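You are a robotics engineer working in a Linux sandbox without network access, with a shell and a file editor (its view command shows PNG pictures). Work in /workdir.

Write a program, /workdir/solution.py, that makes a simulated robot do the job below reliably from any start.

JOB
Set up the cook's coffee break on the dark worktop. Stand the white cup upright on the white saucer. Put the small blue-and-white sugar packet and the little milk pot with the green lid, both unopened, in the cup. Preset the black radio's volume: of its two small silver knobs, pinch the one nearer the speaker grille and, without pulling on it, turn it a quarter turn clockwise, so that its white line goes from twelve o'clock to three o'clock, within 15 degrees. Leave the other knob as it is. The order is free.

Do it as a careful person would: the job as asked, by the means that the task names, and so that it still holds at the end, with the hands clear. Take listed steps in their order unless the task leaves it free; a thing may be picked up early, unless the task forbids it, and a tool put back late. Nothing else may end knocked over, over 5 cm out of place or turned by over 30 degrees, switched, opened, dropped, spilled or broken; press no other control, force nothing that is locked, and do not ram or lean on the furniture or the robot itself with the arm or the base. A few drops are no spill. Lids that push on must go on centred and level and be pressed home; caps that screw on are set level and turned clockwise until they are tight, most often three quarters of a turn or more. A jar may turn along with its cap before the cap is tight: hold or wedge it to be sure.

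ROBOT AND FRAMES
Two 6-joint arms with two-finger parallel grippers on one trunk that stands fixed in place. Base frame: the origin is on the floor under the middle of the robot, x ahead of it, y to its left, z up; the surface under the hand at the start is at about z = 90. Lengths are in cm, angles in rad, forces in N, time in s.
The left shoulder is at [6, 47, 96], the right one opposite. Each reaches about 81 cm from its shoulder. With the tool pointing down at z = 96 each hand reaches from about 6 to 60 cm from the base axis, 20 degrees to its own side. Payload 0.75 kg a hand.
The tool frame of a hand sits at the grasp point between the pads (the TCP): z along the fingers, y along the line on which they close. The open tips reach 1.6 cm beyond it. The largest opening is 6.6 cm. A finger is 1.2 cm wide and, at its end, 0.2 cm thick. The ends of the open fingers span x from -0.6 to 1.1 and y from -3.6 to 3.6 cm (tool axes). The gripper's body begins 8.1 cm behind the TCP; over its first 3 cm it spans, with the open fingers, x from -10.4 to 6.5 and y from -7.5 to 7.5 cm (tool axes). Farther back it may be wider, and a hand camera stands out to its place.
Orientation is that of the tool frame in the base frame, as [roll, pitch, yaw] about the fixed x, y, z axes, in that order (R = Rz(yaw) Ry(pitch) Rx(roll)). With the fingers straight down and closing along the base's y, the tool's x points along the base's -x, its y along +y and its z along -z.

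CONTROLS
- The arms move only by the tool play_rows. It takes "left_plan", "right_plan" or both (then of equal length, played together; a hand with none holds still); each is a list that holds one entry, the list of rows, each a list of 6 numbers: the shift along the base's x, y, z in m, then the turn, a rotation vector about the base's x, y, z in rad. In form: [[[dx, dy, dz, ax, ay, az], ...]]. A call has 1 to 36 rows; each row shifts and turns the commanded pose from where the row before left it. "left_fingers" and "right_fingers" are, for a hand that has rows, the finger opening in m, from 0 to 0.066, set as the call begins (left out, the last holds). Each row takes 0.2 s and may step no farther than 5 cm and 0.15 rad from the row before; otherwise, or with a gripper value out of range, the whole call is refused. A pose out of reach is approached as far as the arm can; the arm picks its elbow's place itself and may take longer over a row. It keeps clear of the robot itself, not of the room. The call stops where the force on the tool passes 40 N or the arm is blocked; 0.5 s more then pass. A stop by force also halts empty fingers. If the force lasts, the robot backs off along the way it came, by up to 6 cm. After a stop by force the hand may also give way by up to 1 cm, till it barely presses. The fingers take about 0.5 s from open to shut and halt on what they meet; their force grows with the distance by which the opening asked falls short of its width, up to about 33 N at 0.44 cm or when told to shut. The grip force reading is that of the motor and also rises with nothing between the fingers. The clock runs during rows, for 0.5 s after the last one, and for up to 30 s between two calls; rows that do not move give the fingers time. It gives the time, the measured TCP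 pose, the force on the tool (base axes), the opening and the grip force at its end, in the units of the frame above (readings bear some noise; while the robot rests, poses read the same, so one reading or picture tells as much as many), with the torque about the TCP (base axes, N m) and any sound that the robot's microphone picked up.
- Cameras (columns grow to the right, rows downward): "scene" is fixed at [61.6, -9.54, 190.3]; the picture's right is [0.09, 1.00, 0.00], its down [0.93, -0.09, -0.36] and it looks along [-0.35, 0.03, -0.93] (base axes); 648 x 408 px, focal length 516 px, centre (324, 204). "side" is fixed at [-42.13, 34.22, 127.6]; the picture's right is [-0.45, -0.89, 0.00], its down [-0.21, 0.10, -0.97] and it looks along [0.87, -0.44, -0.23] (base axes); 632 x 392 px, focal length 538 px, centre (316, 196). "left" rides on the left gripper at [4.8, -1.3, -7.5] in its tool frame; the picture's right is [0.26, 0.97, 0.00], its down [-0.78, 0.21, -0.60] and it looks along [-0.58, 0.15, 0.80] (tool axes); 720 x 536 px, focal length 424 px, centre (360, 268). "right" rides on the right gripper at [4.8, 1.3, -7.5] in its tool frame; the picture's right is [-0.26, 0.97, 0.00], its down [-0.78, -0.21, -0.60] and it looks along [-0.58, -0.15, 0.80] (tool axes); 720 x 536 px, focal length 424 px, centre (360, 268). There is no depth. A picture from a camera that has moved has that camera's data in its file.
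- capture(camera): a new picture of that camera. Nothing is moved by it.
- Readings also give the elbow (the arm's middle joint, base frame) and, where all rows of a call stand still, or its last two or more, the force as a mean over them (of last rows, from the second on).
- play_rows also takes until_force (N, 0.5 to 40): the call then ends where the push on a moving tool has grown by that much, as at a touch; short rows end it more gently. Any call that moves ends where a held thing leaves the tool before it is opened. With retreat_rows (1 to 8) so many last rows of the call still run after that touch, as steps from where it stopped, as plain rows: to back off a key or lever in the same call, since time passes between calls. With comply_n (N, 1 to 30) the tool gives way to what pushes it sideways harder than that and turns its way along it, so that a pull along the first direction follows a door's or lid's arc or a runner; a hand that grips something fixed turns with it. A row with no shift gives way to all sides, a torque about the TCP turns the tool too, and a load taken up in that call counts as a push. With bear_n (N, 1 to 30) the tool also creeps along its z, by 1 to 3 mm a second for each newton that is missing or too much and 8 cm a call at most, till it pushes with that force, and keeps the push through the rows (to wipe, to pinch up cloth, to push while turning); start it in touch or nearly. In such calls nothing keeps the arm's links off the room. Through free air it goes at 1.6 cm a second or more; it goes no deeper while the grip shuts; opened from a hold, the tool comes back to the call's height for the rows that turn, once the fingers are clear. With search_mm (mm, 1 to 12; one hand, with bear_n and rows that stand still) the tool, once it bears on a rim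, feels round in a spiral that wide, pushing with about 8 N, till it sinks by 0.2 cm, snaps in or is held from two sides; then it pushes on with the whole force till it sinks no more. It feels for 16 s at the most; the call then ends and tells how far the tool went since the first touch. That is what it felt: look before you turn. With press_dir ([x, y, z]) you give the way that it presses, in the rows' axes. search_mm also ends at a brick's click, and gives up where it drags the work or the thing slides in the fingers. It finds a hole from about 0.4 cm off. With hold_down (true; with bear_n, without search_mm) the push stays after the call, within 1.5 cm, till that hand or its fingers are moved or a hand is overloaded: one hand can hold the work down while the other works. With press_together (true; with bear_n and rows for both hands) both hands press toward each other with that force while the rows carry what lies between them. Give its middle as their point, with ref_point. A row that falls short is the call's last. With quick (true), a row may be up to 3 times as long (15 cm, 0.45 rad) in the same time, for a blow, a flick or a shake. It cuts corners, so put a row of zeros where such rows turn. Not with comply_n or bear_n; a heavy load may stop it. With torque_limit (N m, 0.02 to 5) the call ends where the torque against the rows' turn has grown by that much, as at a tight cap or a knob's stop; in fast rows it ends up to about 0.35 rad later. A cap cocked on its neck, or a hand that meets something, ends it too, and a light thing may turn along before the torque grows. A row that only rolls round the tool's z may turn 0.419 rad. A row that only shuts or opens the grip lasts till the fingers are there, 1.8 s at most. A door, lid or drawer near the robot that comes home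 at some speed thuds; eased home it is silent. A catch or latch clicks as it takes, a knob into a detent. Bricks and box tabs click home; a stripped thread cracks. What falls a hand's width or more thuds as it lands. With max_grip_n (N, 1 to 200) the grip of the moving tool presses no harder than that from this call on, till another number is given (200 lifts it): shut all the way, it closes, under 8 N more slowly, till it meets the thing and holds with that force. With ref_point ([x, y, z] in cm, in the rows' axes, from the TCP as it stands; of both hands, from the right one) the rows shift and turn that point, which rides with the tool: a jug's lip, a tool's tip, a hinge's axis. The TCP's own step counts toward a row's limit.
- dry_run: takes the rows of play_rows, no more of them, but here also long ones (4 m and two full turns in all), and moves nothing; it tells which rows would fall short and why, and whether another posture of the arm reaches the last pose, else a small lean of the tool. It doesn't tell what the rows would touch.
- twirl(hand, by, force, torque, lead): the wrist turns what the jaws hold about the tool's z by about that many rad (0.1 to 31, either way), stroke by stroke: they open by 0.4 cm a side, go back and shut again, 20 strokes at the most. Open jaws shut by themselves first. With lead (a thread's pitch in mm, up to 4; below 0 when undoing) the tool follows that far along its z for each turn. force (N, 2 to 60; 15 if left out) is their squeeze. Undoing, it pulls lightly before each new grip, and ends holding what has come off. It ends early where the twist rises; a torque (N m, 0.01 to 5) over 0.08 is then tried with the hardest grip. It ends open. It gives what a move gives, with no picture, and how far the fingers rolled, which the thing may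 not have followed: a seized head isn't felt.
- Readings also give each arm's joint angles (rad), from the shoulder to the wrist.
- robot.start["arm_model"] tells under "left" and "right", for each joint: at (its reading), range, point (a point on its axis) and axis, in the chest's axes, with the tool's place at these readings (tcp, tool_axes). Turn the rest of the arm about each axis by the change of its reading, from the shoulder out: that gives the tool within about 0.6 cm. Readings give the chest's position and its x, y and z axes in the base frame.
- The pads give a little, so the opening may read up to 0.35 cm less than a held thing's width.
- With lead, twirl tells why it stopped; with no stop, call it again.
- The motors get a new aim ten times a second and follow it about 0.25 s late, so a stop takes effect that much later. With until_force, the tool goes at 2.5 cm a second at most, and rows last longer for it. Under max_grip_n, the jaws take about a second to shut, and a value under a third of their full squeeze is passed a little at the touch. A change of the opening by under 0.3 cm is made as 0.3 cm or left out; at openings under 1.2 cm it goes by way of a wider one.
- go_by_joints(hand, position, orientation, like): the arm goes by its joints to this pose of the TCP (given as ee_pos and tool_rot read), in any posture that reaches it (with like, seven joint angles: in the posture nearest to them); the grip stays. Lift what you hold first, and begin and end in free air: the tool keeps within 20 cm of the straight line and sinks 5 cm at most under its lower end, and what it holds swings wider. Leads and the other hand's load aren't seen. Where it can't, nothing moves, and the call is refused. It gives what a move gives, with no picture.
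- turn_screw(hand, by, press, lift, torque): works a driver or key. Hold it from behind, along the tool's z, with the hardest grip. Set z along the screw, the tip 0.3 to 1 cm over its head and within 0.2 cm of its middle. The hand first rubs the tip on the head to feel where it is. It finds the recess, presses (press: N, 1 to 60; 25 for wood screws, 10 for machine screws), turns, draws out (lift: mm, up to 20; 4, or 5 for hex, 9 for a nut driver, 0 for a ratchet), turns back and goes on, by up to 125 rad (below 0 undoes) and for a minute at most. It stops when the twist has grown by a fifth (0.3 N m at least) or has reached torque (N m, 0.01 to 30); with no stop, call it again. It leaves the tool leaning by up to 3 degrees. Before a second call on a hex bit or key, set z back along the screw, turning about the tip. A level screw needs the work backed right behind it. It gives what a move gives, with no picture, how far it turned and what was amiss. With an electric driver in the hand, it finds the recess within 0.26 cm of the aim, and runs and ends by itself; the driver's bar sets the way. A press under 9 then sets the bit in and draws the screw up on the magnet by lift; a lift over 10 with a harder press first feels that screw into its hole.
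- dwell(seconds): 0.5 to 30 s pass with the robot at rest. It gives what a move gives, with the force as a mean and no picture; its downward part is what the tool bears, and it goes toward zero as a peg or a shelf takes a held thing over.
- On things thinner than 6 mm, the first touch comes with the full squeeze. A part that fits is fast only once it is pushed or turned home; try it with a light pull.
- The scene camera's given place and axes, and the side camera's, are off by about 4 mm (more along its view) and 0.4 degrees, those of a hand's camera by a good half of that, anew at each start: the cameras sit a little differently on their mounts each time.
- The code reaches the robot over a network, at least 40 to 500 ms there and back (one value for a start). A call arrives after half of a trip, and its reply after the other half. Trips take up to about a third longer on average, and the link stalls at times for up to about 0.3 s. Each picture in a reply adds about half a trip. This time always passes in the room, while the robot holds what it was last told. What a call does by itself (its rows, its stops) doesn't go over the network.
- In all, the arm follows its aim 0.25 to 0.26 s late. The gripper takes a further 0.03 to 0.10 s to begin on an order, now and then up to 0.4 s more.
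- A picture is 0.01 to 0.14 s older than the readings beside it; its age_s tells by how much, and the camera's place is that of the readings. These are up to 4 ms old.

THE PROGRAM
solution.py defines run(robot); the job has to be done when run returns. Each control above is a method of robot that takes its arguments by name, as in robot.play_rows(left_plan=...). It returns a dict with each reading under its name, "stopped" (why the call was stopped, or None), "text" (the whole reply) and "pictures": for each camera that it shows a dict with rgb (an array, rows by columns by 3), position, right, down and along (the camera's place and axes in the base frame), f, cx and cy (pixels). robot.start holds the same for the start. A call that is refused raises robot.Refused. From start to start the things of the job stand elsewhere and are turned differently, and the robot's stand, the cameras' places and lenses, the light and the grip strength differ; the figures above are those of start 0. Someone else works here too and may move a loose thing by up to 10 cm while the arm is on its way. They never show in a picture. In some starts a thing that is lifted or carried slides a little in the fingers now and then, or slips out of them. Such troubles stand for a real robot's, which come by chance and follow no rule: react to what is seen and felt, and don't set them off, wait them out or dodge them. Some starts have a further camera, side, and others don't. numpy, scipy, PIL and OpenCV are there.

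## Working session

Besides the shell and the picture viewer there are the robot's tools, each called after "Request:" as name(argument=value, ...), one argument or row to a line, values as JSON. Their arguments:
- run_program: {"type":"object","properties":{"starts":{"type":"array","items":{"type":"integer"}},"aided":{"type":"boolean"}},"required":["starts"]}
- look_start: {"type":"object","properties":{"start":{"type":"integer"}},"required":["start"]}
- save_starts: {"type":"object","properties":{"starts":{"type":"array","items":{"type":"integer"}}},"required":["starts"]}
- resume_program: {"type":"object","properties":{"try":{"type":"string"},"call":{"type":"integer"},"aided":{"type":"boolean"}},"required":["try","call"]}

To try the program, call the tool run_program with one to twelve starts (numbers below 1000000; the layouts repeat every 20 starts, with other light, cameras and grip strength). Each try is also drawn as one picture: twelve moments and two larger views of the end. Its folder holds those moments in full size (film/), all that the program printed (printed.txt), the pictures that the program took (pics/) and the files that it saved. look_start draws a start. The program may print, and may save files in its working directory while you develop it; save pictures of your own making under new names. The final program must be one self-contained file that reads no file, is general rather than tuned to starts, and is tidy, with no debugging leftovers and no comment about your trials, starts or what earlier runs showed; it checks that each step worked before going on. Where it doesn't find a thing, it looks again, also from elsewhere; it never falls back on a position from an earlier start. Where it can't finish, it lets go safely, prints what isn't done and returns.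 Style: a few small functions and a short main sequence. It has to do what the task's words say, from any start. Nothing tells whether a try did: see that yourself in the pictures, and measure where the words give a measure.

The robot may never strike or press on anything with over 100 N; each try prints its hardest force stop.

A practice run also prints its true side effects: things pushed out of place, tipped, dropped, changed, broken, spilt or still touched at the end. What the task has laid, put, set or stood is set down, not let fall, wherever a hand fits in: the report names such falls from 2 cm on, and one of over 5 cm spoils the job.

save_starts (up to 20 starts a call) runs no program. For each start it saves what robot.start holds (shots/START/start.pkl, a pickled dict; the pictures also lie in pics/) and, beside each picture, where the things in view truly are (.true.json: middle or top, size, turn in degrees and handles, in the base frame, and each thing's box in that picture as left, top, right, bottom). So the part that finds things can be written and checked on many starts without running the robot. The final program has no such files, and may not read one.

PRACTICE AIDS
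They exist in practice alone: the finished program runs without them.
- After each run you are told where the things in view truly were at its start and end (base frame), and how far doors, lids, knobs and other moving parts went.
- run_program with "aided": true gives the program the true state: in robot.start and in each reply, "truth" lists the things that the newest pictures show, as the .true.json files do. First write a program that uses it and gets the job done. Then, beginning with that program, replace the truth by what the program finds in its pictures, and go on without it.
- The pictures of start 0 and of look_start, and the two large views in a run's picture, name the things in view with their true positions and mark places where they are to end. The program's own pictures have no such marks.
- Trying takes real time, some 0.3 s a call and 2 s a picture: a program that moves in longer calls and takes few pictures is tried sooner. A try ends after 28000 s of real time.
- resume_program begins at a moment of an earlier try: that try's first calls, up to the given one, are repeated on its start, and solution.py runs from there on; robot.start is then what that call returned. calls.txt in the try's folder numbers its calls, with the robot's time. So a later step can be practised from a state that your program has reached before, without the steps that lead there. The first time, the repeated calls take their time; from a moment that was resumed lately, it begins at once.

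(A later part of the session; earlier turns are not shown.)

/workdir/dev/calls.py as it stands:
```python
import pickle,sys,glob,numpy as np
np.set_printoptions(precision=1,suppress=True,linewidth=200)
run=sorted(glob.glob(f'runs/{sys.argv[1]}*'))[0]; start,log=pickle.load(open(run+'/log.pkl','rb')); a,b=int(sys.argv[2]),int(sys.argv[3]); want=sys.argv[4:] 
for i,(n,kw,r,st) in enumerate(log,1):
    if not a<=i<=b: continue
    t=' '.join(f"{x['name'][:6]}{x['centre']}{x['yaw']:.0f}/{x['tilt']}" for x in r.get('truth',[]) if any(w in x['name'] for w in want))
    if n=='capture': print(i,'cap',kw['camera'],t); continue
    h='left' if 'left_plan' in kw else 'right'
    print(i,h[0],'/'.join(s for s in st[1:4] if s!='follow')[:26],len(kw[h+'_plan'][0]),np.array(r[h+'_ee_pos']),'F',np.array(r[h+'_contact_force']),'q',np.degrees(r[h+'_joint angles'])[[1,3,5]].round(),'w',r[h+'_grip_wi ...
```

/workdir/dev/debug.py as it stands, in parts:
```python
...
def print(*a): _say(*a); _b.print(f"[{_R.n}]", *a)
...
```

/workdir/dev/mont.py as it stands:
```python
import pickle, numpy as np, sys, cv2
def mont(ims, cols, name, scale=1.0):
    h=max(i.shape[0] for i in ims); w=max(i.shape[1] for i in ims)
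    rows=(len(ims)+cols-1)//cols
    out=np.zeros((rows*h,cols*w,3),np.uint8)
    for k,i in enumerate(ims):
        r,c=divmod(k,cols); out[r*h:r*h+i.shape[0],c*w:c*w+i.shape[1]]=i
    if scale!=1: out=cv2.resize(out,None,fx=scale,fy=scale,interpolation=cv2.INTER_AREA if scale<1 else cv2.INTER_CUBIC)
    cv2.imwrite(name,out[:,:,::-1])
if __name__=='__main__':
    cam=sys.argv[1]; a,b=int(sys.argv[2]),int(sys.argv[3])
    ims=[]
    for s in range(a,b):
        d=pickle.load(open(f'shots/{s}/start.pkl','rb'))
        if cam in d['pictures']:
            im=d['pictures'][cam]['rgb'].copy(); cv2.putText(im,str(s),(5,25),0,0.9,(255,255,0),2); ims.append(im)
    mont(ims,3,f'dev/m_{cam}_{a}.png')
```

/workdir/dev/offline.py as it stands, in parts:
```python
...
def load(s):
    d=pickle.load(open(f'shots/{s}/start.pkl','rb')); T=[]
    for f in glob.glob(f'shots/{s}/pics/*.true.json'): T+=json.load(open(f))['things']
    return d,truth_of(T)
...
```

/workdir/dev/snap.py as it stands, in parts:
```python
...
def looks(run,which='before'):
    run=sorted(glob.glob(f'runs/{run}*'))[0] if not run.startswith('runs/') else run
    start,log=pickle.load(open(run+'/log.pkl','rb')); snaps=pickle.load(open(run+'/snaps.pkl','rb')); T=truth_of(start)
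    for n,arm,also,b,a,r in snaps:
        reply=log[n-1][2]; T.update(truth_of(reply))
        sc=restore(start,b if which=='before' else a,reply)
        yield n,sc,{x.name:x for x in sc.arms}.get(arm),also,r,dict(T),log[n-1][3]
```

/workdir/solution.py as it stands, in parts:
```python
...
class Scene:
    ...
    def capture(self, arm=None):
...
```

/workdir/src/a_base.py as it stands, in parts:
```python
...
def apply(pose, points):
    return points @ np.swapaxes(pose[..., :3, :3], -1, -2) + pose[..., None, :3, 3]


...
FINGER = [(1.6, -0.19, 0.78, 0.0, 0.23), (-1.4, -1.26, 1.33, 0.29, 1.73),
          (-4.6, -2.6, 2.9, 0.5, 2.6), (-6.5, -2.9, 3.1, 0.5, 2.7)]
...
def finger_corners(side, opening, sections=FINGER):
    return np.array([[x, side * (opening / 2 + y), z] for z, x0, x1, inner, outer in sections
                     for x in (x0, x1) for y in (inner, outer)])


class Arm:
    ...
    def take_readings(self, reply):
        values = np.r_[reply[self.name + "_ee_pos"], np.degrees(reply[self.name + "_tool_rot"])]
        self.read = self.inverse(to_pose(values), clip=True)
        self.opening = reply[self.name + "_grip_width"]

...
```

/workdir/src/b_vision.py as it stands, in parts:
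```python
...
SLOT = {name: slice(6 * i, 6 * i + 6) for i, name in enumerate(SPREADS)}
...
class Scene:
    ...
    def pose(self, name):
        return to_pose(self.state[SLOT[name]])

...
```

View /workdir/dev/a.png

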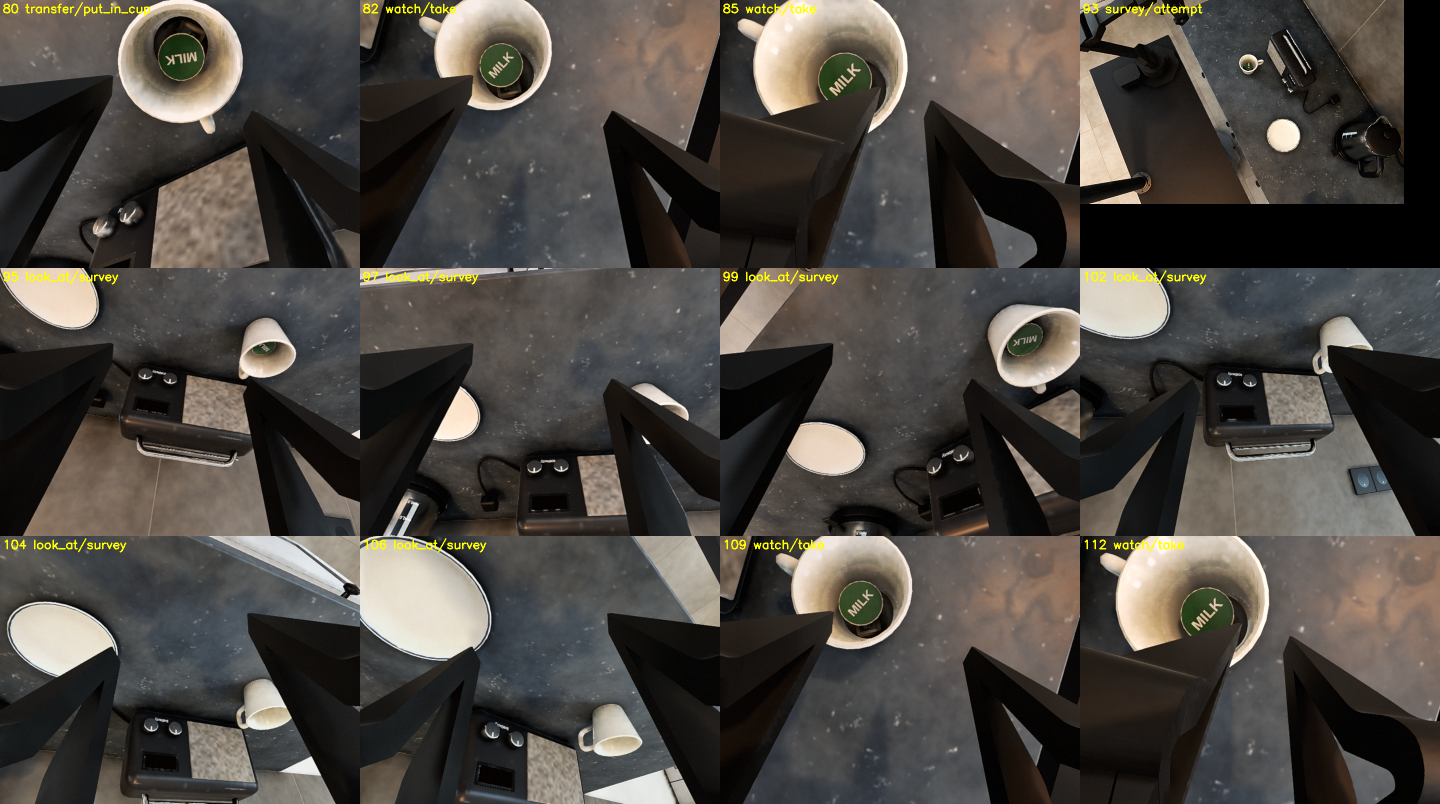

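```bash
cd /workdir; sed -i "s/{x\['yaw'\]:.0f}\/{x\['tilt'\]}/{x.get('yaw',0):.0f}\/{x.get('tilt')}/; s/if any(w in x\['name'\] for w in want))/if 'cupboard' not in x['name'] and any(w in x['name'] for w in want))/" dev/calls.py; python dev/calls.py 015_start20 83 91 cup; python dev/calls.py 015_start20 110 132 cup; cat dev/snap.py dev/show.py
```

```text
83 l grip/take/move_cup 3 [ 38.2  28.9 102. ] F [12.2 -3.3  1.4] q [-10. 117.  58.] w 2.38 
84 l glide/take 10 [38.6 26.8 98.7] F [2.1 0.8 7. ] q [ -6. 120.  51.] w 2.38 
85 cap left coffee[44.5, 24.4, 93.3]-11/0
86 l glide/settle 10 [39.3 25.1 97.3] F [-14.2  10.9  20.9] q [ -3. 120.  46.] w 2.38 
87 l glide/settle 7 [39.4 25.  97.3] F [-17.1  15.1  29. ] q [ -3. 120.  46.] w 2.38 
88 l glide/settle 7 [39.5 24.9 97.3] F [-3.1 -0.4  0.6] q [ -3. 119.  46.] w 2.38 STOP
89 l grip/release/let_go 3 [39.5 24.9 97.3] F [-1.1 -0.3  1.1] q [ -3. 119.  46.] w 3.38 
90 l glide/release 12 [ 37.7  29.  102.5] F [  1.2  -1.5 -10.2] q [-12. 118.  58.] w 3.38 
91 l grip/release/let_go 3 [ 37.8  29.  102.7] F [-2.5 -0.4 -9.4] q [-12. 117.  58.] w 6.56 
110 l grip/take/move_cup 3 [ 39.2  27.6 101.4] F [1.6 1.2 4.7] q [ -8. 116.  56.] w 2.3 
111 l glide/take 10 [39.5 25.8 98.7] F [3.4 1.1 7.3] q [ -4. 117.  50.] w 2.3 
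112 cap left coffee[45.4, 23.3, 93.3]-10/0
113 l glide/settle 10 [40.2 24.1 96.8] F [-13.9  10.4  11.7] q [ -1. 118.  45.] w 2.3 
114 l glide/settle 6 [40.2 24.  96.7] F [-11.4  10.2  18. ] q [ -1. 118.  45.] w 2.3 
115 l glide/settle 6 [40.2 23.9 96.7] F [-8.2  9.8 24.9] q [ -1. 118.  45.] w 2.35 
116 l grip/take/move_cup 3 [40.3 23.8 96.8] F [-11.5   9.9  22.8] q [ -1. 117.  45.] w 0.7 
117 l glide/carry 15 [39.5 23.9 98.6] F [  0.1  -0.9 -11.7] q [ -2. 114.  52.] w 0.7 
118 l carry/move_cup 34 [ 39.5 -10.2  99.7] F [-17.7  28.7 -10.7] q [43. 44. 58.] w 0.7 
119 l check_grip/carry/move_cup 6 [ 39.5 -10.2  99.7] F [-9.4 15.4 -5.1] q [43. 44. 58.] w 0.7 
120 cap left coffee[44.9, -10.9, 96.6]-2/5
121 cap scene coffee[44.9, -10.9, 96.5]-2/5
122 l glide/lower 5 [ 39.6 -10.2  98.7] F [ 21.3 -30.3   3.1] q [42. 47. 55.] w 0.7 
123 l glide/lower 6 [ 39.6 -10.2  98.8] F [ 20.9 -31.7   2.3] q [42. 48. 54.] w 0.7 
124 l glide/lower 5 [ 39.7 -10.2  98.7] F [ 13.8 -21.8  -0.4] q [42. 48. 53.] w 0.7 
125 l glide/lower 5 [ 39.7 -10.3  98.6] F [ 16.4 -25.1   3. ] q [41. 49. 52.] w 0.7 
126 l glide/lower 6 [ 39.6 -10.2  97.8] F [ 18.  -25.8   2.6] q [41. 50. 51.] w 0.7 
127 l glide/lower 5 [ 39.6 -10.3  97.6] F [ 15.8 -25.1   2. ] q [41. 51. 50.] w 0.7 
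128 l glide/lower 6 [ 39.8 -10.3  97.6] F [ 15.4 -24.9   5.7] q [41. 51. 50.] w 0.7 
129 l grip/release/set_down 3 [ 39.9 -10.3  97.4] F [ 12.  -19.1   0.4] q [41. 52. 49.] w 2.11 
130 l glide/release 12 [ 38.3  -6.2 103. ] F [ 14.7 -23.    3.3] q [29. 62. 50.] w 2.08 
131 l grip/release/set_down 3 [ 38.3  -6.1 103. ] F [  8.2 -13.4  -0.8] q [29. 62. 51.] w 6.56 
132 cap left coffee[45.3, -11.3, 94.1]-4/0
"""Rebuild the Scene at any logged look of a debug run."""
import pickle,glob,sys,time,copy,numpy as np
np.set_printoptions(precision=2,suppress=True,linewidth=200)
exec(''.join(open(f).read() for f in sorted(glob.glob('src/[a-z]_*.py'))))
NAMES={'coffee cup':'cup','saucer by the waffle iron':'saucer','sugar cube pack':'sugar','milk portion':'milk','radio':'radio'}
class One:
    def __init__(s,start): s.start=start; s.reply=None
    def capture(s,camera): return s.reply
def restore(start,snap,reply):
    sc=Scene.__new__(Scene); sc.robot=One(start); sc.robot.reply=reply; sc.surveyed=True; sc.sightings=dict.fromkeys(SHAPES,0)
    sc.state,sc.cov,sc.standing,sc.in_cup=snap['state'].copy(),snap['cov'].copy(),set(snap['standing']),set(snap['in_cup'])
    sc.arms=[]
    for d in snap['arms']:
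        a=Arm.__new__(Arm); a.__dict__.update(copy.deepcopy(d)); a.robot=sc.robot; sc.arms.append(a)
    return sc
def truth_of(reply):
    T={}
    for t in reply.get('truth',[]):
        n=NAMES.get(t['name'])
        if n:
            c=np.array(t['centre']); y=t.get('yaw',0)
            if n=='cup': c[:2]-=1.59*np.array([np.cos(np.radians(y)),np.sin(np.radians(y))])
            if n=='radio': c[0]-=4.3; y+=90
            T[n]=np.r_[c[:2],t['foot_top_z'][0],y,t.get('tilt',0)]
    return T
def looks(run,which='before'):
    run=sorted(glob.glob(f'runs/{run}*'))[0] if not run.startswith('runs/') else run
    start,log=pickle.load(open(run+'/log.pkl','rb')); snaps=pickle.load(open(run+'/snaps.pkl','rb')); T=truth_of(start)
    for n,arm,also,b,a,r in snaps:
        reply=log[n-1][2]; T.update(truth_of(reply))
        sc=restore(start,b if which=='before' else a,reply)
        yield n,sc,{x.name:x for x in sc.arms}.get(arm),also,r,dict(T),log[n-1][3]
"""dev/show.py RUN:n ... -> dev/a.png with masks and outlines at these looks"""
import sys; sys.path.insert(0,'dev')
from snap import *
from mont import mont
ims=[]
for spec in sys.argv[2:]:
    run,ns=spec.split(':'); ns=[int(x) for x in ns.split(',')]
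    for n,sc,arm,also,r,T,st in looks(run,'after'):
        if n not in ns: continue
        view=sc.capture(arm); im=sc.robot.reply['pictures'][arm.name if arm else 'scene']['rgb'].copy()
        cs,_=cv2.findContours(view.hidden,cv2.RETR_LIST,cv2.CHAIN_APPROX_NONE); cv2.drawContours(im,cs,-1,(255,0,0),1)
        for name in sc.standing:
            px=sc.pixels(view,sc.pose(name),SHAPES[name].points)
            for p in px[np.isfinite(px).all(1)]: cv2.circle(im,tuple(np.clip(p,-999,1999).astype(int)),1,(0,255,255),-1)
            if name=='saucer': print(run,n,name,sc.match(view,SHAPES[name],sc.pose(name)[None],sc.mask(view,but=name)))
        cv2.putText(im,f'{run[4:]} {n}',(5,25),0,0.8,(255,255,0),2); ims.append(cv2.copyMakeBorder(im,0,max(0,560-im.shape[0]),0,max(0,740-im.shape[1]),0)[:560,:740])
sc_=float(sys.argv[1]); mont(ims,min(len(ims),int(2.01/sc_)),'dev/a.png',sc_)
```

```bash
cd /workdir; python dev/show.py 1 015_start20:85,112; cat > dev/pinchgeo.py <<'E'
import sys; sys.path.insert(0,'dev')
from snap import *
run=sys.argv[1]; n0=int(sys.argv[2]); calls=[int(x) for x in sys.argv[3:]]
start,log=pickle.load(open(sorted(glob.glob(f'runs/{run}*'))[0]+'/log.pkl','rb'))
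for n,sc,arm,also,r,T,st in looks(run,'after'):
    if n==n0:
        print('cup est',sc.state[SLOT['cup']],'truth',T['cup'],'offset',arm.offset,'mount-stated',(arm.mount-arm.stated_mount)[:3,3])
        for c in calls:
            arm.take_readings(log[c-1][2]); rel=inv(sc.pose('cup'))@arm.pose
            for side in(-1,1):
                p=apply(rel,finger_corners(side,arm.opening,FINGER[:2]))
                print(c,side,' '.join(f'(r{np.hypot(x,y):.2f} z{z:.2f})' for x,y,z in p))
E
python dev/pinchgeo.py 015_start20 85 84 86 87; python dev/pinchgeo.py 015_start20 112 113 115 116
```

```text
015_start20 85 saucer (array([0.]), array([0.]))
015_start20 112 saucer (array([0.]), array([0.]))
cup est [  42.87   24.22   89.95   -0.15   -0.13 1787.74] truth [ 42.94  24.7   90.   -11.     0.  ] offset [-0.6   0.2  -0.24  0.42 -0.19  3.21] mount-stated [ 0.06 -0.02  0.3 ]
84 -1 (r3.23 z7.49) (r3.04 z7.53) (r2.99 z8.04) (r2.77 z8.08) (r5.14 z9.34) (r4.53 z9.60) (r3.76 z10.81) (r2.74 z11.07)
84 1 (r5.37 z7.07) (r5.58 z7.03) (r5.26 z7.62) (r5.49 z7.58) (r7.15 z8.82) (r8.32 z8.56) (r6.36 z10.29) (r7.70 z10.03)
86 -1 (r2.08 z6.21) (r1.86 z6.26) (r2.33 z6.77) (r2.12 z6.82) (r3.42 z8.02) (r2.76 z8.32) (r2.54 z9.52) (r1.20 z9.81)
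86 1 (r4.41 z5.72) (r4.64 z5.68) (r4.59 z6.29) (r4.81 z6.24) (r5.71 z7.42) (r6.99 z7.12) (r5.40 z8.91) (r6.81 z8.62)
87 -1 (r2.05 z6.18) (r1.82 z6.22) (r2.33 z6.74) (r2.12 z6.78) (r3.32 z7.99) (r2.65 z8.29) (r2.48 z9.49) (r1.13 z9.78)
87 1 (r4.38 z5.70) (r4.60 z5.65) (r4.58 z6.25) (r4.80 z6.21) (r5.64 z7.39) (r6.92 z7.10) (r5.36 z8.89) (r6.76 z8.59)
cup est [  43.65   23.15   89.96    0.1    -0.08 1787.93] truth [ 43.83  23.58  90.   -10.     0.  ] offset [-0.68  0.23 -0.37  0.44  0.1   2.99] mount-stated [ 0.06 -0.02  0.3 ]
113 -1 (r2.16 z5.63) (r1.93 z5.67) (r2.42 z6.19) (r2.20 z6.23) (r3.41 z7.46) (r2.70 z7.74) (r2.56 z8.95) (r1.20 z9.22)
113 1 (r4.42 z5.19) (r4.64 z5.14) (r4.60 z5.75) (r4.82 z5.70) (r5.67 z6.91) (r6.96 z6.63) (r5.36 z8.39) (r6.77 z8.12)
115 -1 (r2.10 z5.59) (r1.87 z5.64) (r2.41 z6.15) (r2.20 z6.19) (r3.26 z7.42) (r2.55 z7.70) (r2.48 z8.91) (r1.10 z9.19)
115 1 (r4.40 z5.13) (r4.62 z5.08) (r4.61 z5.69) (r4.83 z5.64) (r5.59 z6.84) (r6.89 z6.56) (r5.34 z8.33) (r6.75 z8.05)
116 -1 (r2.84 z5.54) (r2.62 z5.59) (r3.13 z6.10) (r2.92 z6.15) (r3.73 z7.36) (r2.77 z7.65) (r3.21 z8.85) (r1.80 z9.14)
116 1 (r3.52 z5.40) (r3.75 z5.36) (r3.78 z5.96) (r4.00 z5.92) (r4.77 z7.11) (r6.04 z6.82) (r4.46 z8.60) (r5.87 z8.32)
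```

View /workdir/dev/a.png

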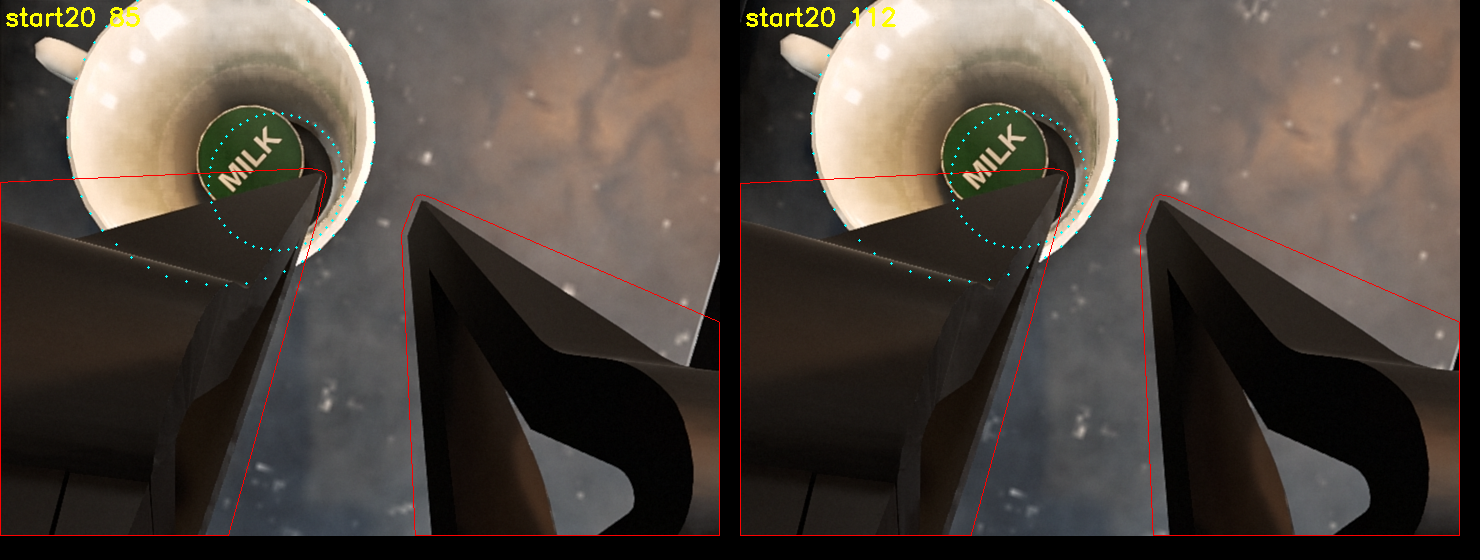

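```bash
cd /workdir; head -c 600 runs/015_start20/calls.txt; sed -n 84,90p runs/015_start20/calls.txt | cut -c1-200; cp solution.py dev/solution_keep.py; cat src/[a-c]_*.py > solution.py; cat >> solution.py <<'E'

def run(robot):
    from PIL import Image
    print(list(robot.start["pictures"]), robot.start["left_ee_pos"])
    for cam in ("left", "scene", "side", "right"):
        try:
            r = robot.capture(camera=cam)
            Image.fromarray(r["pictures"][cam]["rgb"]).save(f"my_{cam}.png")
            print(cam, [(t["name"], t["centre"], t.get("tilt")) for t in r.get("truth", [])])
        except Exception as e:
            print(cam, e)
E
```

```text
1 0.1 s capture
2 0.5 s capture
3 5.5 s play_rows
4 5.7 s capture
5 18.9 s play_rows
6 19.1 s capture
7 21.8 s play_rows
8 21.9 s capture
9 25.9 s play_rows
10 26.1 s capture
11 31.0 s play_rows
12 37.4 s play_rows
13 37.5 s capture
14 40.2 s play_rows
15 40.4 s capture
16 43.9 s play_rows
17 44.1 s capture
18 47.1 s play_rows
19 47.3 s capture
20 52.7 s play_rows
21 57.5 s play_rows
22 57.6 s capture
23 59.3 s play_rows
24 61.7 s play_rows
25 61.9 s capture
26 63.8 s play_rows
27 66.9 s play_rows
28 68.3 s play_rows
29 73.1 s play_rows
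30 73.2 s capture
31 85.7 s play_rows
32 85.9 s capture
384 205.2 s play_rows
85 205.3 s capture
86 208.1 s play_rows
87 210.2 s play_rows
88 212.0 s play_rows
89 213.5 s play_rows
90 216.6 s play_rows
```

Request:
resume_program(
  try="015_start20",
  call=87,
  aided=true,
)

```text
start 20: the program ran to its end; ended at 212 s after 4 calls; force stops 0; side effects: coffee cup1 is still touched; picture: runs/016_start20/film.png
truly, at the start (base frame, cm): coffee cup middle [44.5, 24.3, 93.3], turned -11.0 degrees; saucer by the waffle iron middle [43.2, -10.3, 90.9], turned 46.0 degrees; sugar cube pack middle [30.6, 20.2, 90.6], turned -15.0 degrees; milk portion middle [47.5, 13.2, 90.8], turned 127.0 degrees; radio volume knob middle [54.1, 9.8, 95.6], turned to 0.0 degrees (shut 0.0, open 270.0); radio middle [59.2, 15.0, 99.6], turned -90.0 degrees; radio tuning knob middle [54.1, 5.1, 95.6], turned to 0.0 degrees (shut 0.0, open 270.0); kettle switch middle [57.9, -26.0, 93.8], turned to 0.0 degrees (shut 0.0, open 14.0); kettle lid middle [68.9, -27.3, 111.5], turned to -0.0 degrees (shut 0.0, open 82.0); far cupboard left drawer middle [46.0, 34.5, 76.4], slid to 0.0 (shut 0.0, open 39.0)
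truly, at the end (base frame, cm): coffee cup middle [45.2, 23.5, 93.3], turned -10.0 degrees; saucer by the waffle iron middle [43.2, -10.3, 90.9], turned 46.0 degrees; sugar cube pack middle [43.6, 24.1, 91.2], turned -62.0 degrees; milk portion middle [43.8, 23.7, 92.6], turned -116.0 degrees; radio volume knob middle [54.1, 9.8, 95.6], turned to 0.0 degrees (shut 0.0, open 270.0); radio middle [59.2, 15.0, 99.6], turned -90.0 degrees; far cupboard left drawer middle [46.0, 34.5, 76.4], slid to 0.0 (shut 0.0, open 39.0); radio tuning knob middle [54.1, 5.1, 95.6], turned to 0.0 degrees (shut 0.0, open 270.0); radio cord middle [61.3, -2.4, 91.3]; kettle switch middle [57.9, -26.0, 93.8], turned to 0.0 degrees (shut 0.0, open 14.0); radio plug middle [70.0, -7.0, 92.1], turned -89.0 degrees
truly, parts that move: radio volume knob turns from 0 (shut) to 270 (open) degrees: 0 at the start, 0 to 0 on the way, 0 at the end; radio tuning knob turns from 0 (shut) to 270 (open) degrees: 0 at the start, 0 to 0 on the way, 0 at the end; kettle switch turns from 0 (shut) to 14 (open) degrees: 0 at the start, 0 to 0 on the way, 0 at the end; kettle lid turns from 0 (shut) to 82 (open) degrees: -0 at the start, -0 to -0 on the way, -0 at the end; far cupboard left drawer slides from 0 (shut) to 390 (open) mm: 0 at the start, 0 to 0 on the way, 0 at the end; far cupboard right drawer slides from 0 (shut) to 390 (open) mm: 0 at the start, 0 to 0 on the way, 0 at the end
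[] [39.39, 25.04, 97.3]
left [('coffee cup', [45.2, 23.5, 93.3], 0), ('saucer by the waffle iron', [43.2, -10.3, 90.9], 0), ('sugar cube pack', [43.5, 24.1, 91.2], 0), ('milk portion', [43.8, 23.7, 92.6], 0), ('radio volume knob', [54.1, 9.8, 95.6], None), ('radio', [59.2, 15.0, 99.6], 0), ('far cupboard left drawer', [46.0, 34.5, 76.4], None), ('radio tuning knob', [54.1, 5.1, 95.6], None), ('radio cord', [61.3, -2.4, 91.3], None), ('kettle switch', [57.9, -26.0, 93.8], None), ('radio plug', [70.0, -7.0, 92.1], 0)]
scene [('coffee cup', [45.2, 23.5, 93.3], 0), ('saucer by the waffle iron', [43.2, -10.3, 90.9], 0), ('sugar cube pack', [43.6, 24.1, 91.2], 0), ('milk portion', [43.8, 23.7, 92.6], 0), ('radio volume knob', [54.1, 9.8, 95.6], None), ('radio', [59.2, 15.0, 99.6], 0), ('far cupboard left drawer', [46.0, 34.5, 76.4], None), ('radio tuning knob', [54.1, 5.1, 95.6], None), ('radio cord', [61.3, -2.4, 91.3], None), ('kettle switch', [57.9, -26.0, 93.8], None), ('radio plug', [70.0, -7.0, 92.1], 0)]
side [('coffee cup', [45.2, 23.5, 93.3], 0), ('saucer by the waffle iron', [43.2, -10.3, 90.9], 0), ('sugar cube pack', [43.6, 24.1, 91.2], 0), ('milk portion', [43.8, 23.7, 92.6], 0), ('radio volume knob', [54.1, 9.8, 95.6], None), ('radio', [59.2, 15.0, 99.6], 0), ('far cupboard left drawer', [46.0, 34.5, 76.4], None), ('radio tuning knob', [54.1, 5.1, 95.6], None), ('radio cord', [61.3, -2.4, 91.3], None), ('kettle switch', [57.9, -26.0, 93.8], None), ('radio plug', [70.0, -7.0, 92.1], 0)]
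right [('coffee cup', [45.2, 23.5, 93.3], 0), ('saucer by the waffle iron', [43.2, -10.3, 90.9], 0), ('sugar cube pack', [43.6, 24.1, 91.2], 0), ('milk portion', [43.8, 23.7, 92.6], 0), ('radio volume knob', [54.1, 9.8, 95.6], None), ('radio', [59.2, 15.0, 99.6], 0), ('far cupboard left drawer', [46.0, 34.5, 76.4], None), ('radio tuning knob', [54.1, 5.1, 95.6], None), ('radio cord', [61.3, -2.4, 91.3], None), ('kettle switch', [57.9, -26.0, 93.8], None), ('radio plug', [70.0, -7.0, 92.1], 0)]
```

```bash
cd /workdir; cp dev/solution_keep.py solution.py; python - <<'E'
import cv2,numpy as np
d='runs/016_start20/'
l,s,sd=[cv2.imread(d+f'my_{c}.png') for c in('left','scene','side')]
print(s.shape,sd.shape)
f=lambda im: cv2.resize(im,(720,536),interpolation=cv2.INTER_CUBIC)
g=lambda im:(255*(im/255.)**0.6).astype(np.uint8)
cv2.imwrite('dev/a.png',np.vstack([np.hstack([g(l),f(g(s))]),np.hstack([f(g(sd)),f(g(s[60:260,220:480]))])]))
E
```

```text
(408, 648, 3) (392, 632, 3)
```

View /workdir/dev/a.png

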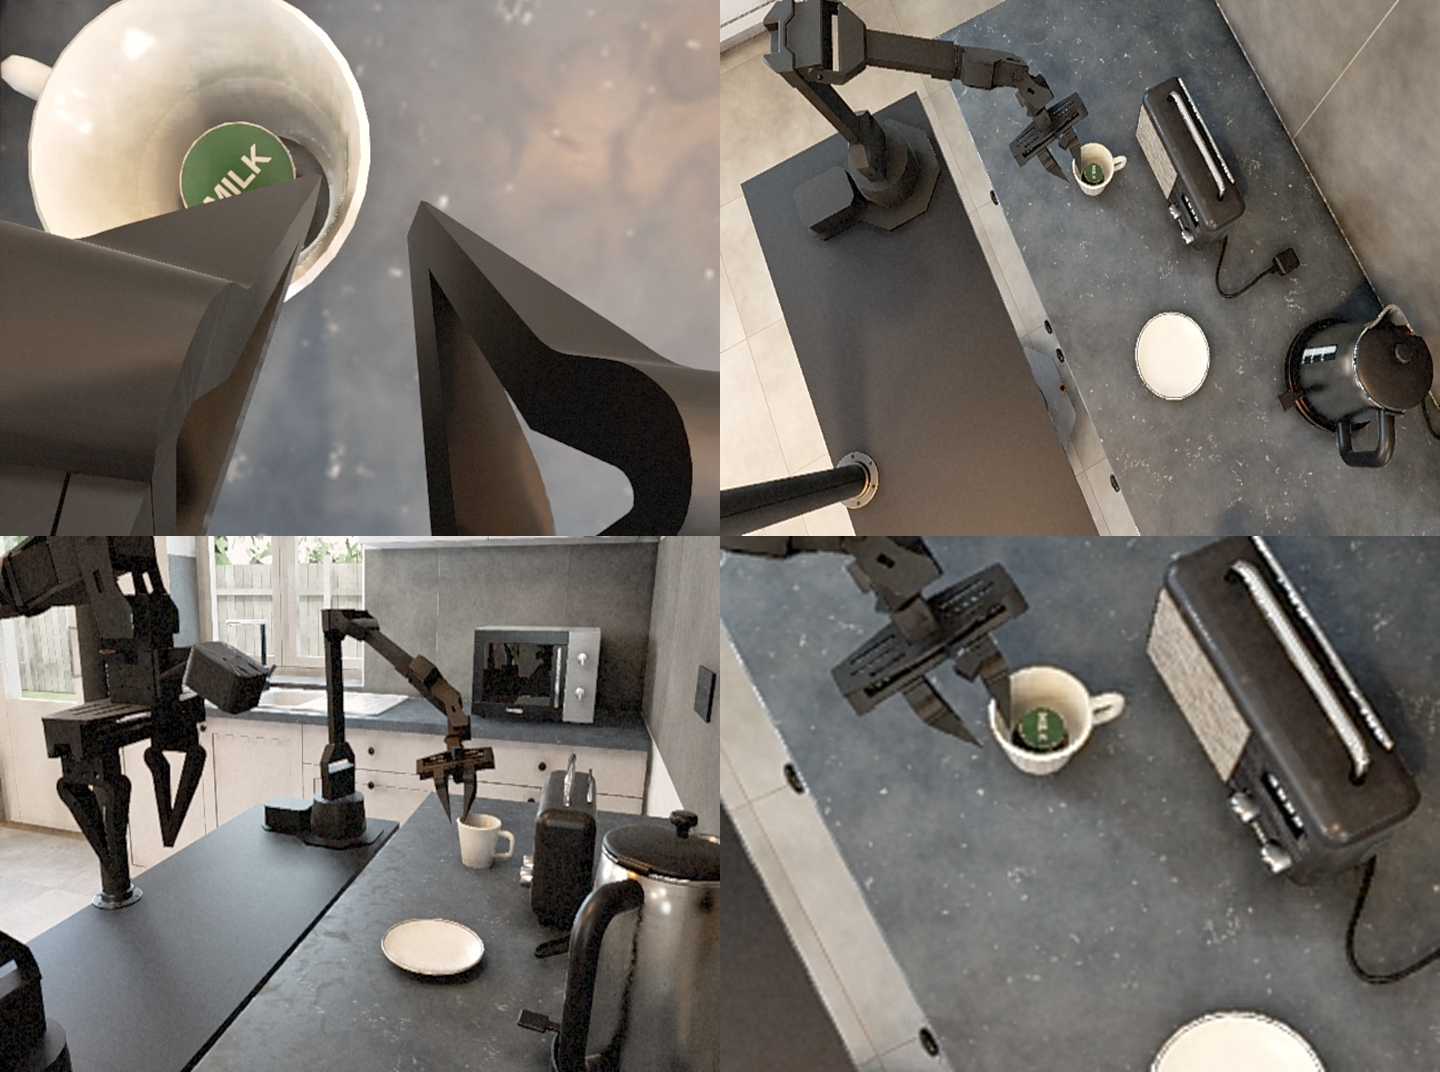

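```bash
cd /workdir; cat > dev/pinches.py <<'E'
import sys; sys.path.insert(0,'dev')
from snap import *
for run in sorted(sum((glob.glob(f'runs/{a}*') for a in sys.argv[1:]),[])):
    try: start,log=pickle.load(open(run+'/log.pkl','rb')); L=list(looks(run,'after'))
    except Exception as e: continue
    for k,(n,sc,arm,also,r,T,st) in enumerate(L):
        if 'take' in st and 'move_cup' in st and n<len(log) and 'settle' in log[n][3]:
            j=n
            while 'settle' in log[j][3]: j+=1
            h='left' if 'left_plan' in log[n][1] else 'right'; arm=[a for a in sc.arms if a.name==h][0]
            w0=arm.opening; arm.take_readings(log[j-1][2]); rel=inv(sc.pose('cup'))@arm.pose
            tip=apply(rel,np.array([[0.3,0,1.6]]))[0]; lean=np.degrees(np.arcsin(rel[2,0]))
            after=[x[5]['cup'] for x in L[k+1:k+2]][0] if k+1<len(L) else None
            print(run[5:],n,h[0],f'lean{lean:4.0f} open {w0:.1f} settles {j-n} tip r{np.hypot(*tip[:2]):.2f} z{tip[2]:.2f} w {log[j][2][h+"_grip_width"]:.2f} F',np.array(log[j-1][2][h+'_contact_force']).round(),'flip',int(np.sign(rel[:2,1]@rel[:2,3])),'then',after[2:].round(1))
E
python dev/pinches.py 012 013 014 015 | sort -k5,5n -t' ' | awk '{print}' | sort -t'n' -k3
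```

```text
015_start28 107 r lean  -0 open 2.3 settles 1 tip r3.48 z4.59 w 0.31 F [1. 0. 6.] flip -1 then [ 94. 179.   1.]
015_start23 59 l lean -12 open 2.3 settles 1 tip r3.54 z4.48 w 0.36 F [-5.  3.  3.] flip -1 then [92.1 82.   4. ]
015_start39 82 l lean   0 open 2.3 settles 1 tip r3.54 z4.54 w 0.32 F [ 3. -1.  7.] flip 1 then [93.9  0.   1. ]
015_start25 138 r lean   0 open 2.3 settles 1 tip r3.54 z4.62 w 0.32 F [2. 1. 6.] flip 1 then [ 93.1 166.    1. ]
015_start20 112 l lean  35 open 2.3 settles 3 tip r3.35 z5.64 w 0.70 F [-8. 10. 25.] flip 1 then [92.7 -2.   5. ]
015_start22 112 r lean  -0 open 2.4 settles 1 tip r3.37 z4.58 w 0.62 F [ 1. -1.  6.] flip -1 then [94.1 67.   1. ]
015_start25 117 l lean -25 open 2.4 settles 1 tip r3.41 z4.62 w 0.72 F [1. 0. 7.] flip 1 then [  92.4 -158.     6. ]
015_start25 41 l lean   0 open 2.4 settles 1 tip r3.45 z4.57 w 0.32 F [ 0. -1.  5.] flip 1 then [  94.1 -147.     1. ]
015_start39 41 l lean  -0 open 2.4 settles 1 tip r3.48 z4.54 w 0.32 F [-2.  2.  4.] flip -1 then [94.1 -3.   1. ]
015_start28 46 r lean   0 open 2.4 settles 1 tip r3.49 z4.52 w 0.37 F [2. 2. 6.] flip -1 then [ 93.9 177.    4. ]
015_start39 106 r lean   0 open 2.4 settles 1 tip r3.51 z4.67 w 0.32 F [ 2. -0.  6.] flip -1 then [94.1 -7.   1. ]
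015_start24 61 l lean -25 open 2.4 settles 1 tip r3.52 z4.71 w 0.39 F [0. 1. 5.] flip -1 then [94.3 18.   1. ]
015_start20 156 r lean  -0 open 2.4 settles 1 tip r3.58 z4.51 w 0.30 F [2. 3. 7.] flip 1 then [93.7  5.   1. ]
015_start23 98 r lean  -0 open 2.4 settles 1 tip r3.66 z4.42 w 0.62 F [3. 2. 7.] flip -1 then [94.2 80.   1. ]
015_start21 86 r lean -24 open 2.4 settles 1 tip r3.71 z4.50 w 0.49 F [ -9. -20.  -2.] flip 1 then [ 94.1 -49.    6. ]
015_start22 83 r lean   0 open 2.4 settles 2 tip r3.44 z4.56 w 0.39 F [-3. -5.  4.] flip -1 then [90. 69.  0.]
015_start20 85 l lean  35 open 2.4 settles 3 tip r3.25 z6.24 w 3.38 F [-3. -0.  1.] flip 1 then [ 90. -10.   0.]
013_start19 40 l lean  -0 open 2.9 settles 1 tip r3.45 z4.59 w 0.33 F [ 4. -5.  6.] flip -1 then [92.5 11.   1. ]
012_start19 40 l lean  -0 open 2.9 settles 1 tip r3.45 z4.72 w 0.30 F [ 2. -4.  7.] flip -1 then [92.9 -1.   1. ]
013_start35 58 r lean -25 open 3.0 settles 1 tip r3.41 z4.64 w 0.70 F [-12. -16.  -2.] flip -1 then [ 93.2 109.    1. ]
013_start36 56 r lean  -0 open 3.0 settles 1 tip r3.44 z4.66 w 0.30 F [1. 3. 5.] flip -1 then [92.2 49.   3. ]
012_start9 112 r lean   0 open 3.0 settles 1 tip r3.45 z4.32 w 0.32 F [10. 10.  5.] flip 1 then [  93.3 -173.     1. ]
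014_start34 86 r lean   0 open 3.0 settles 1 tip r3.47 z4.55 w 0.32 F [-1. -1.  5.] flip -1 then [93.7  5.   0. ]
013_start34 92 r lean -34 open 3.0 settles 1 tip r3.47 z4.75 w 0.79 F [-13. -29.  -4.] flip 1 then [ 86.2 -36.   82. ]
014_start28 109 r lean  -0 open 3.0 settles 1 tip r3.48 z4.48 w 0.62 F [3. 2. 6.] flip -1 then [ 93.9 170.    1. ]
014_start37 60 r lean   0 open 3.0 settles 1 tip r3.48 z4.62 w 0.62 F [-0. -1.  4.] flip -1 then [94.1 66.   1. ]
012_start7 61 r lean  -0 open 3.0 settles 1 tip r3.48 z4.63 w 0.31 F [3. 4. 8.] flip -1 then [92.7 85.   1. ]
013_start29 75 r lean   0 open 3.0 settles 1 tip r3.49 z4.54 w 0.31 F [18. 15.  3.] flip 1 then [  93.2 -175.     1. ]
013_start31 58 r lean   0 open 3.0 settles 1 tip r3.49 z4.65 w 0.31 F [4. 4. 6.] flip -1 then [92.9 58.   0. ]
014_start27 138 r lean -34 open 3.0 settles 1 tip r3.49 z4.78 w 0.78 F [-15. -26.  -4.] flip -1 then [93.5 83.   3. ]
013_start28 112 r lean   0 open 3.0 settles 1 tip r3.50 z4.51 w 0.34 F [1. 2. 6.] flip -1 then [ 92.6 153.    2. ]
014_start27 42 l lean   0 open 3.0 settles 1 tip r3.50 z4.56 w 0.55 F [ 0. -3.  6.] flip -1 then [94.1 86.   1. ]
014_start34 62 l lean   0 open 3.0 settles 1 tip r3.51 z4.50 w 0.32 F [ 2. -1.  6.] flip 1 then [94.  4.  1.]
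012_start4 60 l lean -24 open 3.0 settles 1 tip r3.51 z4.60 w 0.70 F [-4.  1.  4.] flip -1 then [93.4  9.   3. ]
013_start28 80 r lean   0 open 3.0 settles 1 tip r3.54 z4.54 w 0.53 F [2. 1. 6.] flip -1 then [ 91. 152.   4.]
013_start19 76 r lean  -0 open 3.0 settles 1 tip r3.54 z4.67 w 0.30 F [2. 3. 6.] flip -1 then [93.1  8.   1. ]
013_start30 57 l lean -12 open 3.0 settles 1 tip r3.56 z4.49 w 0.32 F [1. 0. 6.] flip 1 then [  93.2 -169.     2. ]
013_start34 61 r lean -34 open 3.0 settles 1 tip r3.58 z4.66 w 0.79 F [-13. -26.  -3.] flip 1 then [90. -8.  0.]
012_start2 56 r lean  -0 open 3.0 settles 1 tip r3.60 z4.67 w 0.34 F [ 1. -1.  6.] flip -1 then [93.1 68.   2. ]
012_start12 56 r lean -25 open 3.0 settles 1 tip r3.60 z4.67 w 0.40 F [-13. -16.  -2.] flip -1 then [92.6  9.   4. ]
014_start27 110 r lean  35 open 3.0 settles 1 tip r3.61 z4.78 w 0.86 F [-13. -26.  -5.] flip 1 then [90. 83.  0.]
013_start26 59 l lean -12 open 3.0 settles 1 tip r3.62 z4.56 w 0.31 F [0. 0. 6.] flip 1 then [ 92.5 153.    2. ]
012_start9 77 r lean -25 open 3.0 settles 2 tip r3.56 z4.49 w 0.73 F [17. 19.  2.] flip -1 then [ 92.9 179.    3. ]
013_start29 40 r lean -25 open 3.0 settles 2 tip r3.56 z4.73 w 0.73 F [-6. -8.  1.] flip -1 then [ 92.7 177.    2. ]
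014_start38 59 r lean   0 open 3.0 settles 2 tip r3.58 z4.33 w 0.62 F [ 8. 10.  4.] flip -1 then [ 93.9 149.    1. ]
012_start19 75 r lean  -0 open 3.0 settles 2 tip r3.58 z4.59 w 0.30 F [0. 1. 4.] flip 1 then [92.8  6.   1. ]
014_start32 59 r lean -25 open 3.0 settles 2 tip r3.58 z4.61 w 0.38 F [-10. -13.  -0.] flip -1 then [92.3  7.   3. ]
013_start33 57 l lean -34 open 3.0 settles 3 tip r3.46 z4.55 w 0.51 F [ 0. -0.  7.] flip 1 then [ 93.2 -27.    5. ]
```

```bash
cd /workdir; python dev/calls.py 015_start22 82 94 cup milk sugar; grep -v TEXT runs/015_start22/detail.txt | awk -F'[][ ]' '$2>=84 && $2<=120' | cut -c1-160; python - <<'E'
import pickle
start,log=pickle.load(open('runs/015_start22/log.pkl','rb'))
print(log[87][2]['text'][:1500])
E
```

```text
82 r glide/take 9 [33.9 -9.8 99.3] F [4.1 3.9 6.7] q [21. 74. 85.] w 2.42 
83 cap right coffee[31.0, -5.8, 93.3]61/0 sugar [29.9, -7.7, 91.2]148/0 milk p[29.9, -7.5, 92.6]146/0
84 r glide/settle 10 [33.5 -9.6 96.2] F [1.4 0.  6.4] q [22. 79. 79.] w 2.42 
85 r glide/settle 5 [33.4 -9.5 95.9] F [-2.8 -4.7  3.8] q [23. 79. 79.] w 2.42 
86 r grip/take/move_cup 3 [33.4 -9.4 95.8] F [-0.5 -0.1  7. ] q [23. 79. 79.] w 0.39 
87 r glide/carry 15 [33.5 -9.6 99.4] F [ 5.9  6.3 -7.3] q [22. 73. 86.] w 0.39 
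88 r carry/move_cup 34 [ 35.  -18.3 100.1] F [-4.3 -3.1 -2.4] q [11. 87. 84.] w 0.0 STOP
89 r check_grip/move_cup/stand_ 6 [ 35.  -18.3 100.1] F [-2.8 -2.8 -3.1] q [11. 87. 84.] w 0.0 
90 r grip/release/let_go 3 [ 35.  -18.3 100.2] F [-4.1 -3.2 -2.8] q [11. 87. 84.] w 1.01 
91 r glide/release 11 [ 35.9 -19.1 106.8] F [-11.1  -7.8  -7.7] q [11. 74. 96.] w 1.01 
92 r grip/release/let_go 3 [ 35.9 -19.1 106.8] F [1.4 0.8 0.5] q [11. 74. 97.] w 6.59 
93 r travel/park 17 [ 25.9 -47.4 113. ] F [10.6  0.6  7. ] q [-28. 103. 105.] w 6.59 
94 cap scene coffee[33.6, -14.4, 93.3]69/0 sugar [32.8, -15.9, 91.2]156/0 milk p[32.8, -16.4, 92.6]167/0
[84 188s] glide settle: right off [ 0.02 -0.08  0.35] at [33.7 -9.4 96. ]
[85 190s] glide settle: right off [-0.09  0.02  0.04] at [33.7 -9.4 96. ]
[86 191s] grip take: right 0.0 -> 0.39
[86 191s] take move_cup: ('right', 'cup', 10)
[87 195s] glide carry: right off [ 0.12 -0.18 -0.55] at [ 33.6  -9.2 100.1]
[88 198s] STOPPED stopped in row 11 (right hand): the held thing left the tool; the commanded pose is now the measured one in ['play', 'follow', 'carry', 'move_
[89 200s] Looking again, since what the hand held has slipped out
[90 202s] grip release: right 1.0 -> 1.01
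[91 205s] glide release: right off [-0.01  0.03 -0.26] at [ 36.1 -19.  107.2]
[92 207s] grip release: right 6.6 -> 6.59
[94 211s] look survey: scene sau[ 36.2 -39.2 -17.8] cup[ 33.4 -15.7  69.6] radio:GONE
[96 225s] look look_at: left cup[ 33.4 -15.8 429. ] rad[ 55.4 -14.9   0.2]
[98 231s] look look_at: left sau[ 36.2 -39.2 -17.6] cup[ 33.4 -15.7 430.4]
[100 235s] look look_at: left sau[ 36.2 -39.2 -17.4] cup[ 33.4 -15.7 786.9]
[103 251s] look look_at: right sau[ 36.2 -39.2 -17.2] cup[ 33.4 -15.7 789.4] rad[ 55.3 -14.9  -0.1]
[105 256s] look look_at: right sau[ 36.3 -39.2 -17.3] cup[ 33.4 -15.7 789.2] rad[ 55.3 -14.8  -0. ]
[107 263s] look look_at: right sau[ 36.3 -39.2 -17.5] cup[ 33.4 -15.8 789.1] rad[ 55.3 -14.8   0.1]
[109 271s] look watch: right cup[ 33.4 -15.8 789.5] rad[ 55.3 -14.9   0.1]
[110 272s] grip take: right 2.4 -> 2.38
[111 275s] glide take: right off [-0.04  0.23  0.1 ] at [ 35.5 -19.7  99.5]
[112 275s] look watch: right cup[ 33.4 -15.8 789.1] rad[ 55.3 -14.9   0.1]
[113 278s] glide settle: right off [-0.05  0.14  0.07] at [ 35.2 -19.1  96. ]
[114 279s] grip take: right 0.0 -> 0.62
[114 279s] take move_cup: ('right', 'cup', 10)
[115 283s] glide carry: right off [-0.15 -0.06 -0.54] at [ 35.2 -18.9 100.1]
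[118 291s] look watch: right 
[119 291s] look watch: scene sau[ 36.3 -39.2 -17.4] radio:GONE
[120 294s] glide lower: right off [ 0.07 -0.09  0.02] at [ 38.  -42.4  99.2]
clock: 198.3
left_ee_pos: [25.22, 46.8, 112.77]
left_tool_rot: [-3.124, -0.014, -3.109]
left_contact_force: [-0.8, -1.1, 0.2]
left_wrist_torque: [0.0, -0.02, 0.04]
left_grip_width: 6.59
left_gripper_force: 0.2
left_joint angles: [-0.009, -0.511, 0.0, 1.824, 0.019, 1.843, 0.03]
left_elbow: [-3.5, 46.89, 125.11]
right_ee_pos: [35.02, -18.34, 100.13]
right_tool_rot: [2.997, -0.014, -2.3]
right_contact_force: [-4.3, -3.1, -2.4]
right_wrist_torque: [0.2, -0.18, -0.02]
right_grip_width: 0.0
right_gripper_force: 25.6
right_joint angles: [0.71, 0.195, 0.0, 1.522, 0.143, 1.459, -0.15]
right_elbow: [14.9, -39.38, 124.31]
right joints allow a turn about the tool's z of: [3.142, -2.793]
chest position: [0.02, 0.01, 95.99]
chest axes: [[1.0, 0.0, 0.0], [0.0, 1.0, 0.0], [0.0, 0.0, 1.0]]
stopped in row 11 (right hand): the held thing left the tool; the commanded pose is now the measured one
```

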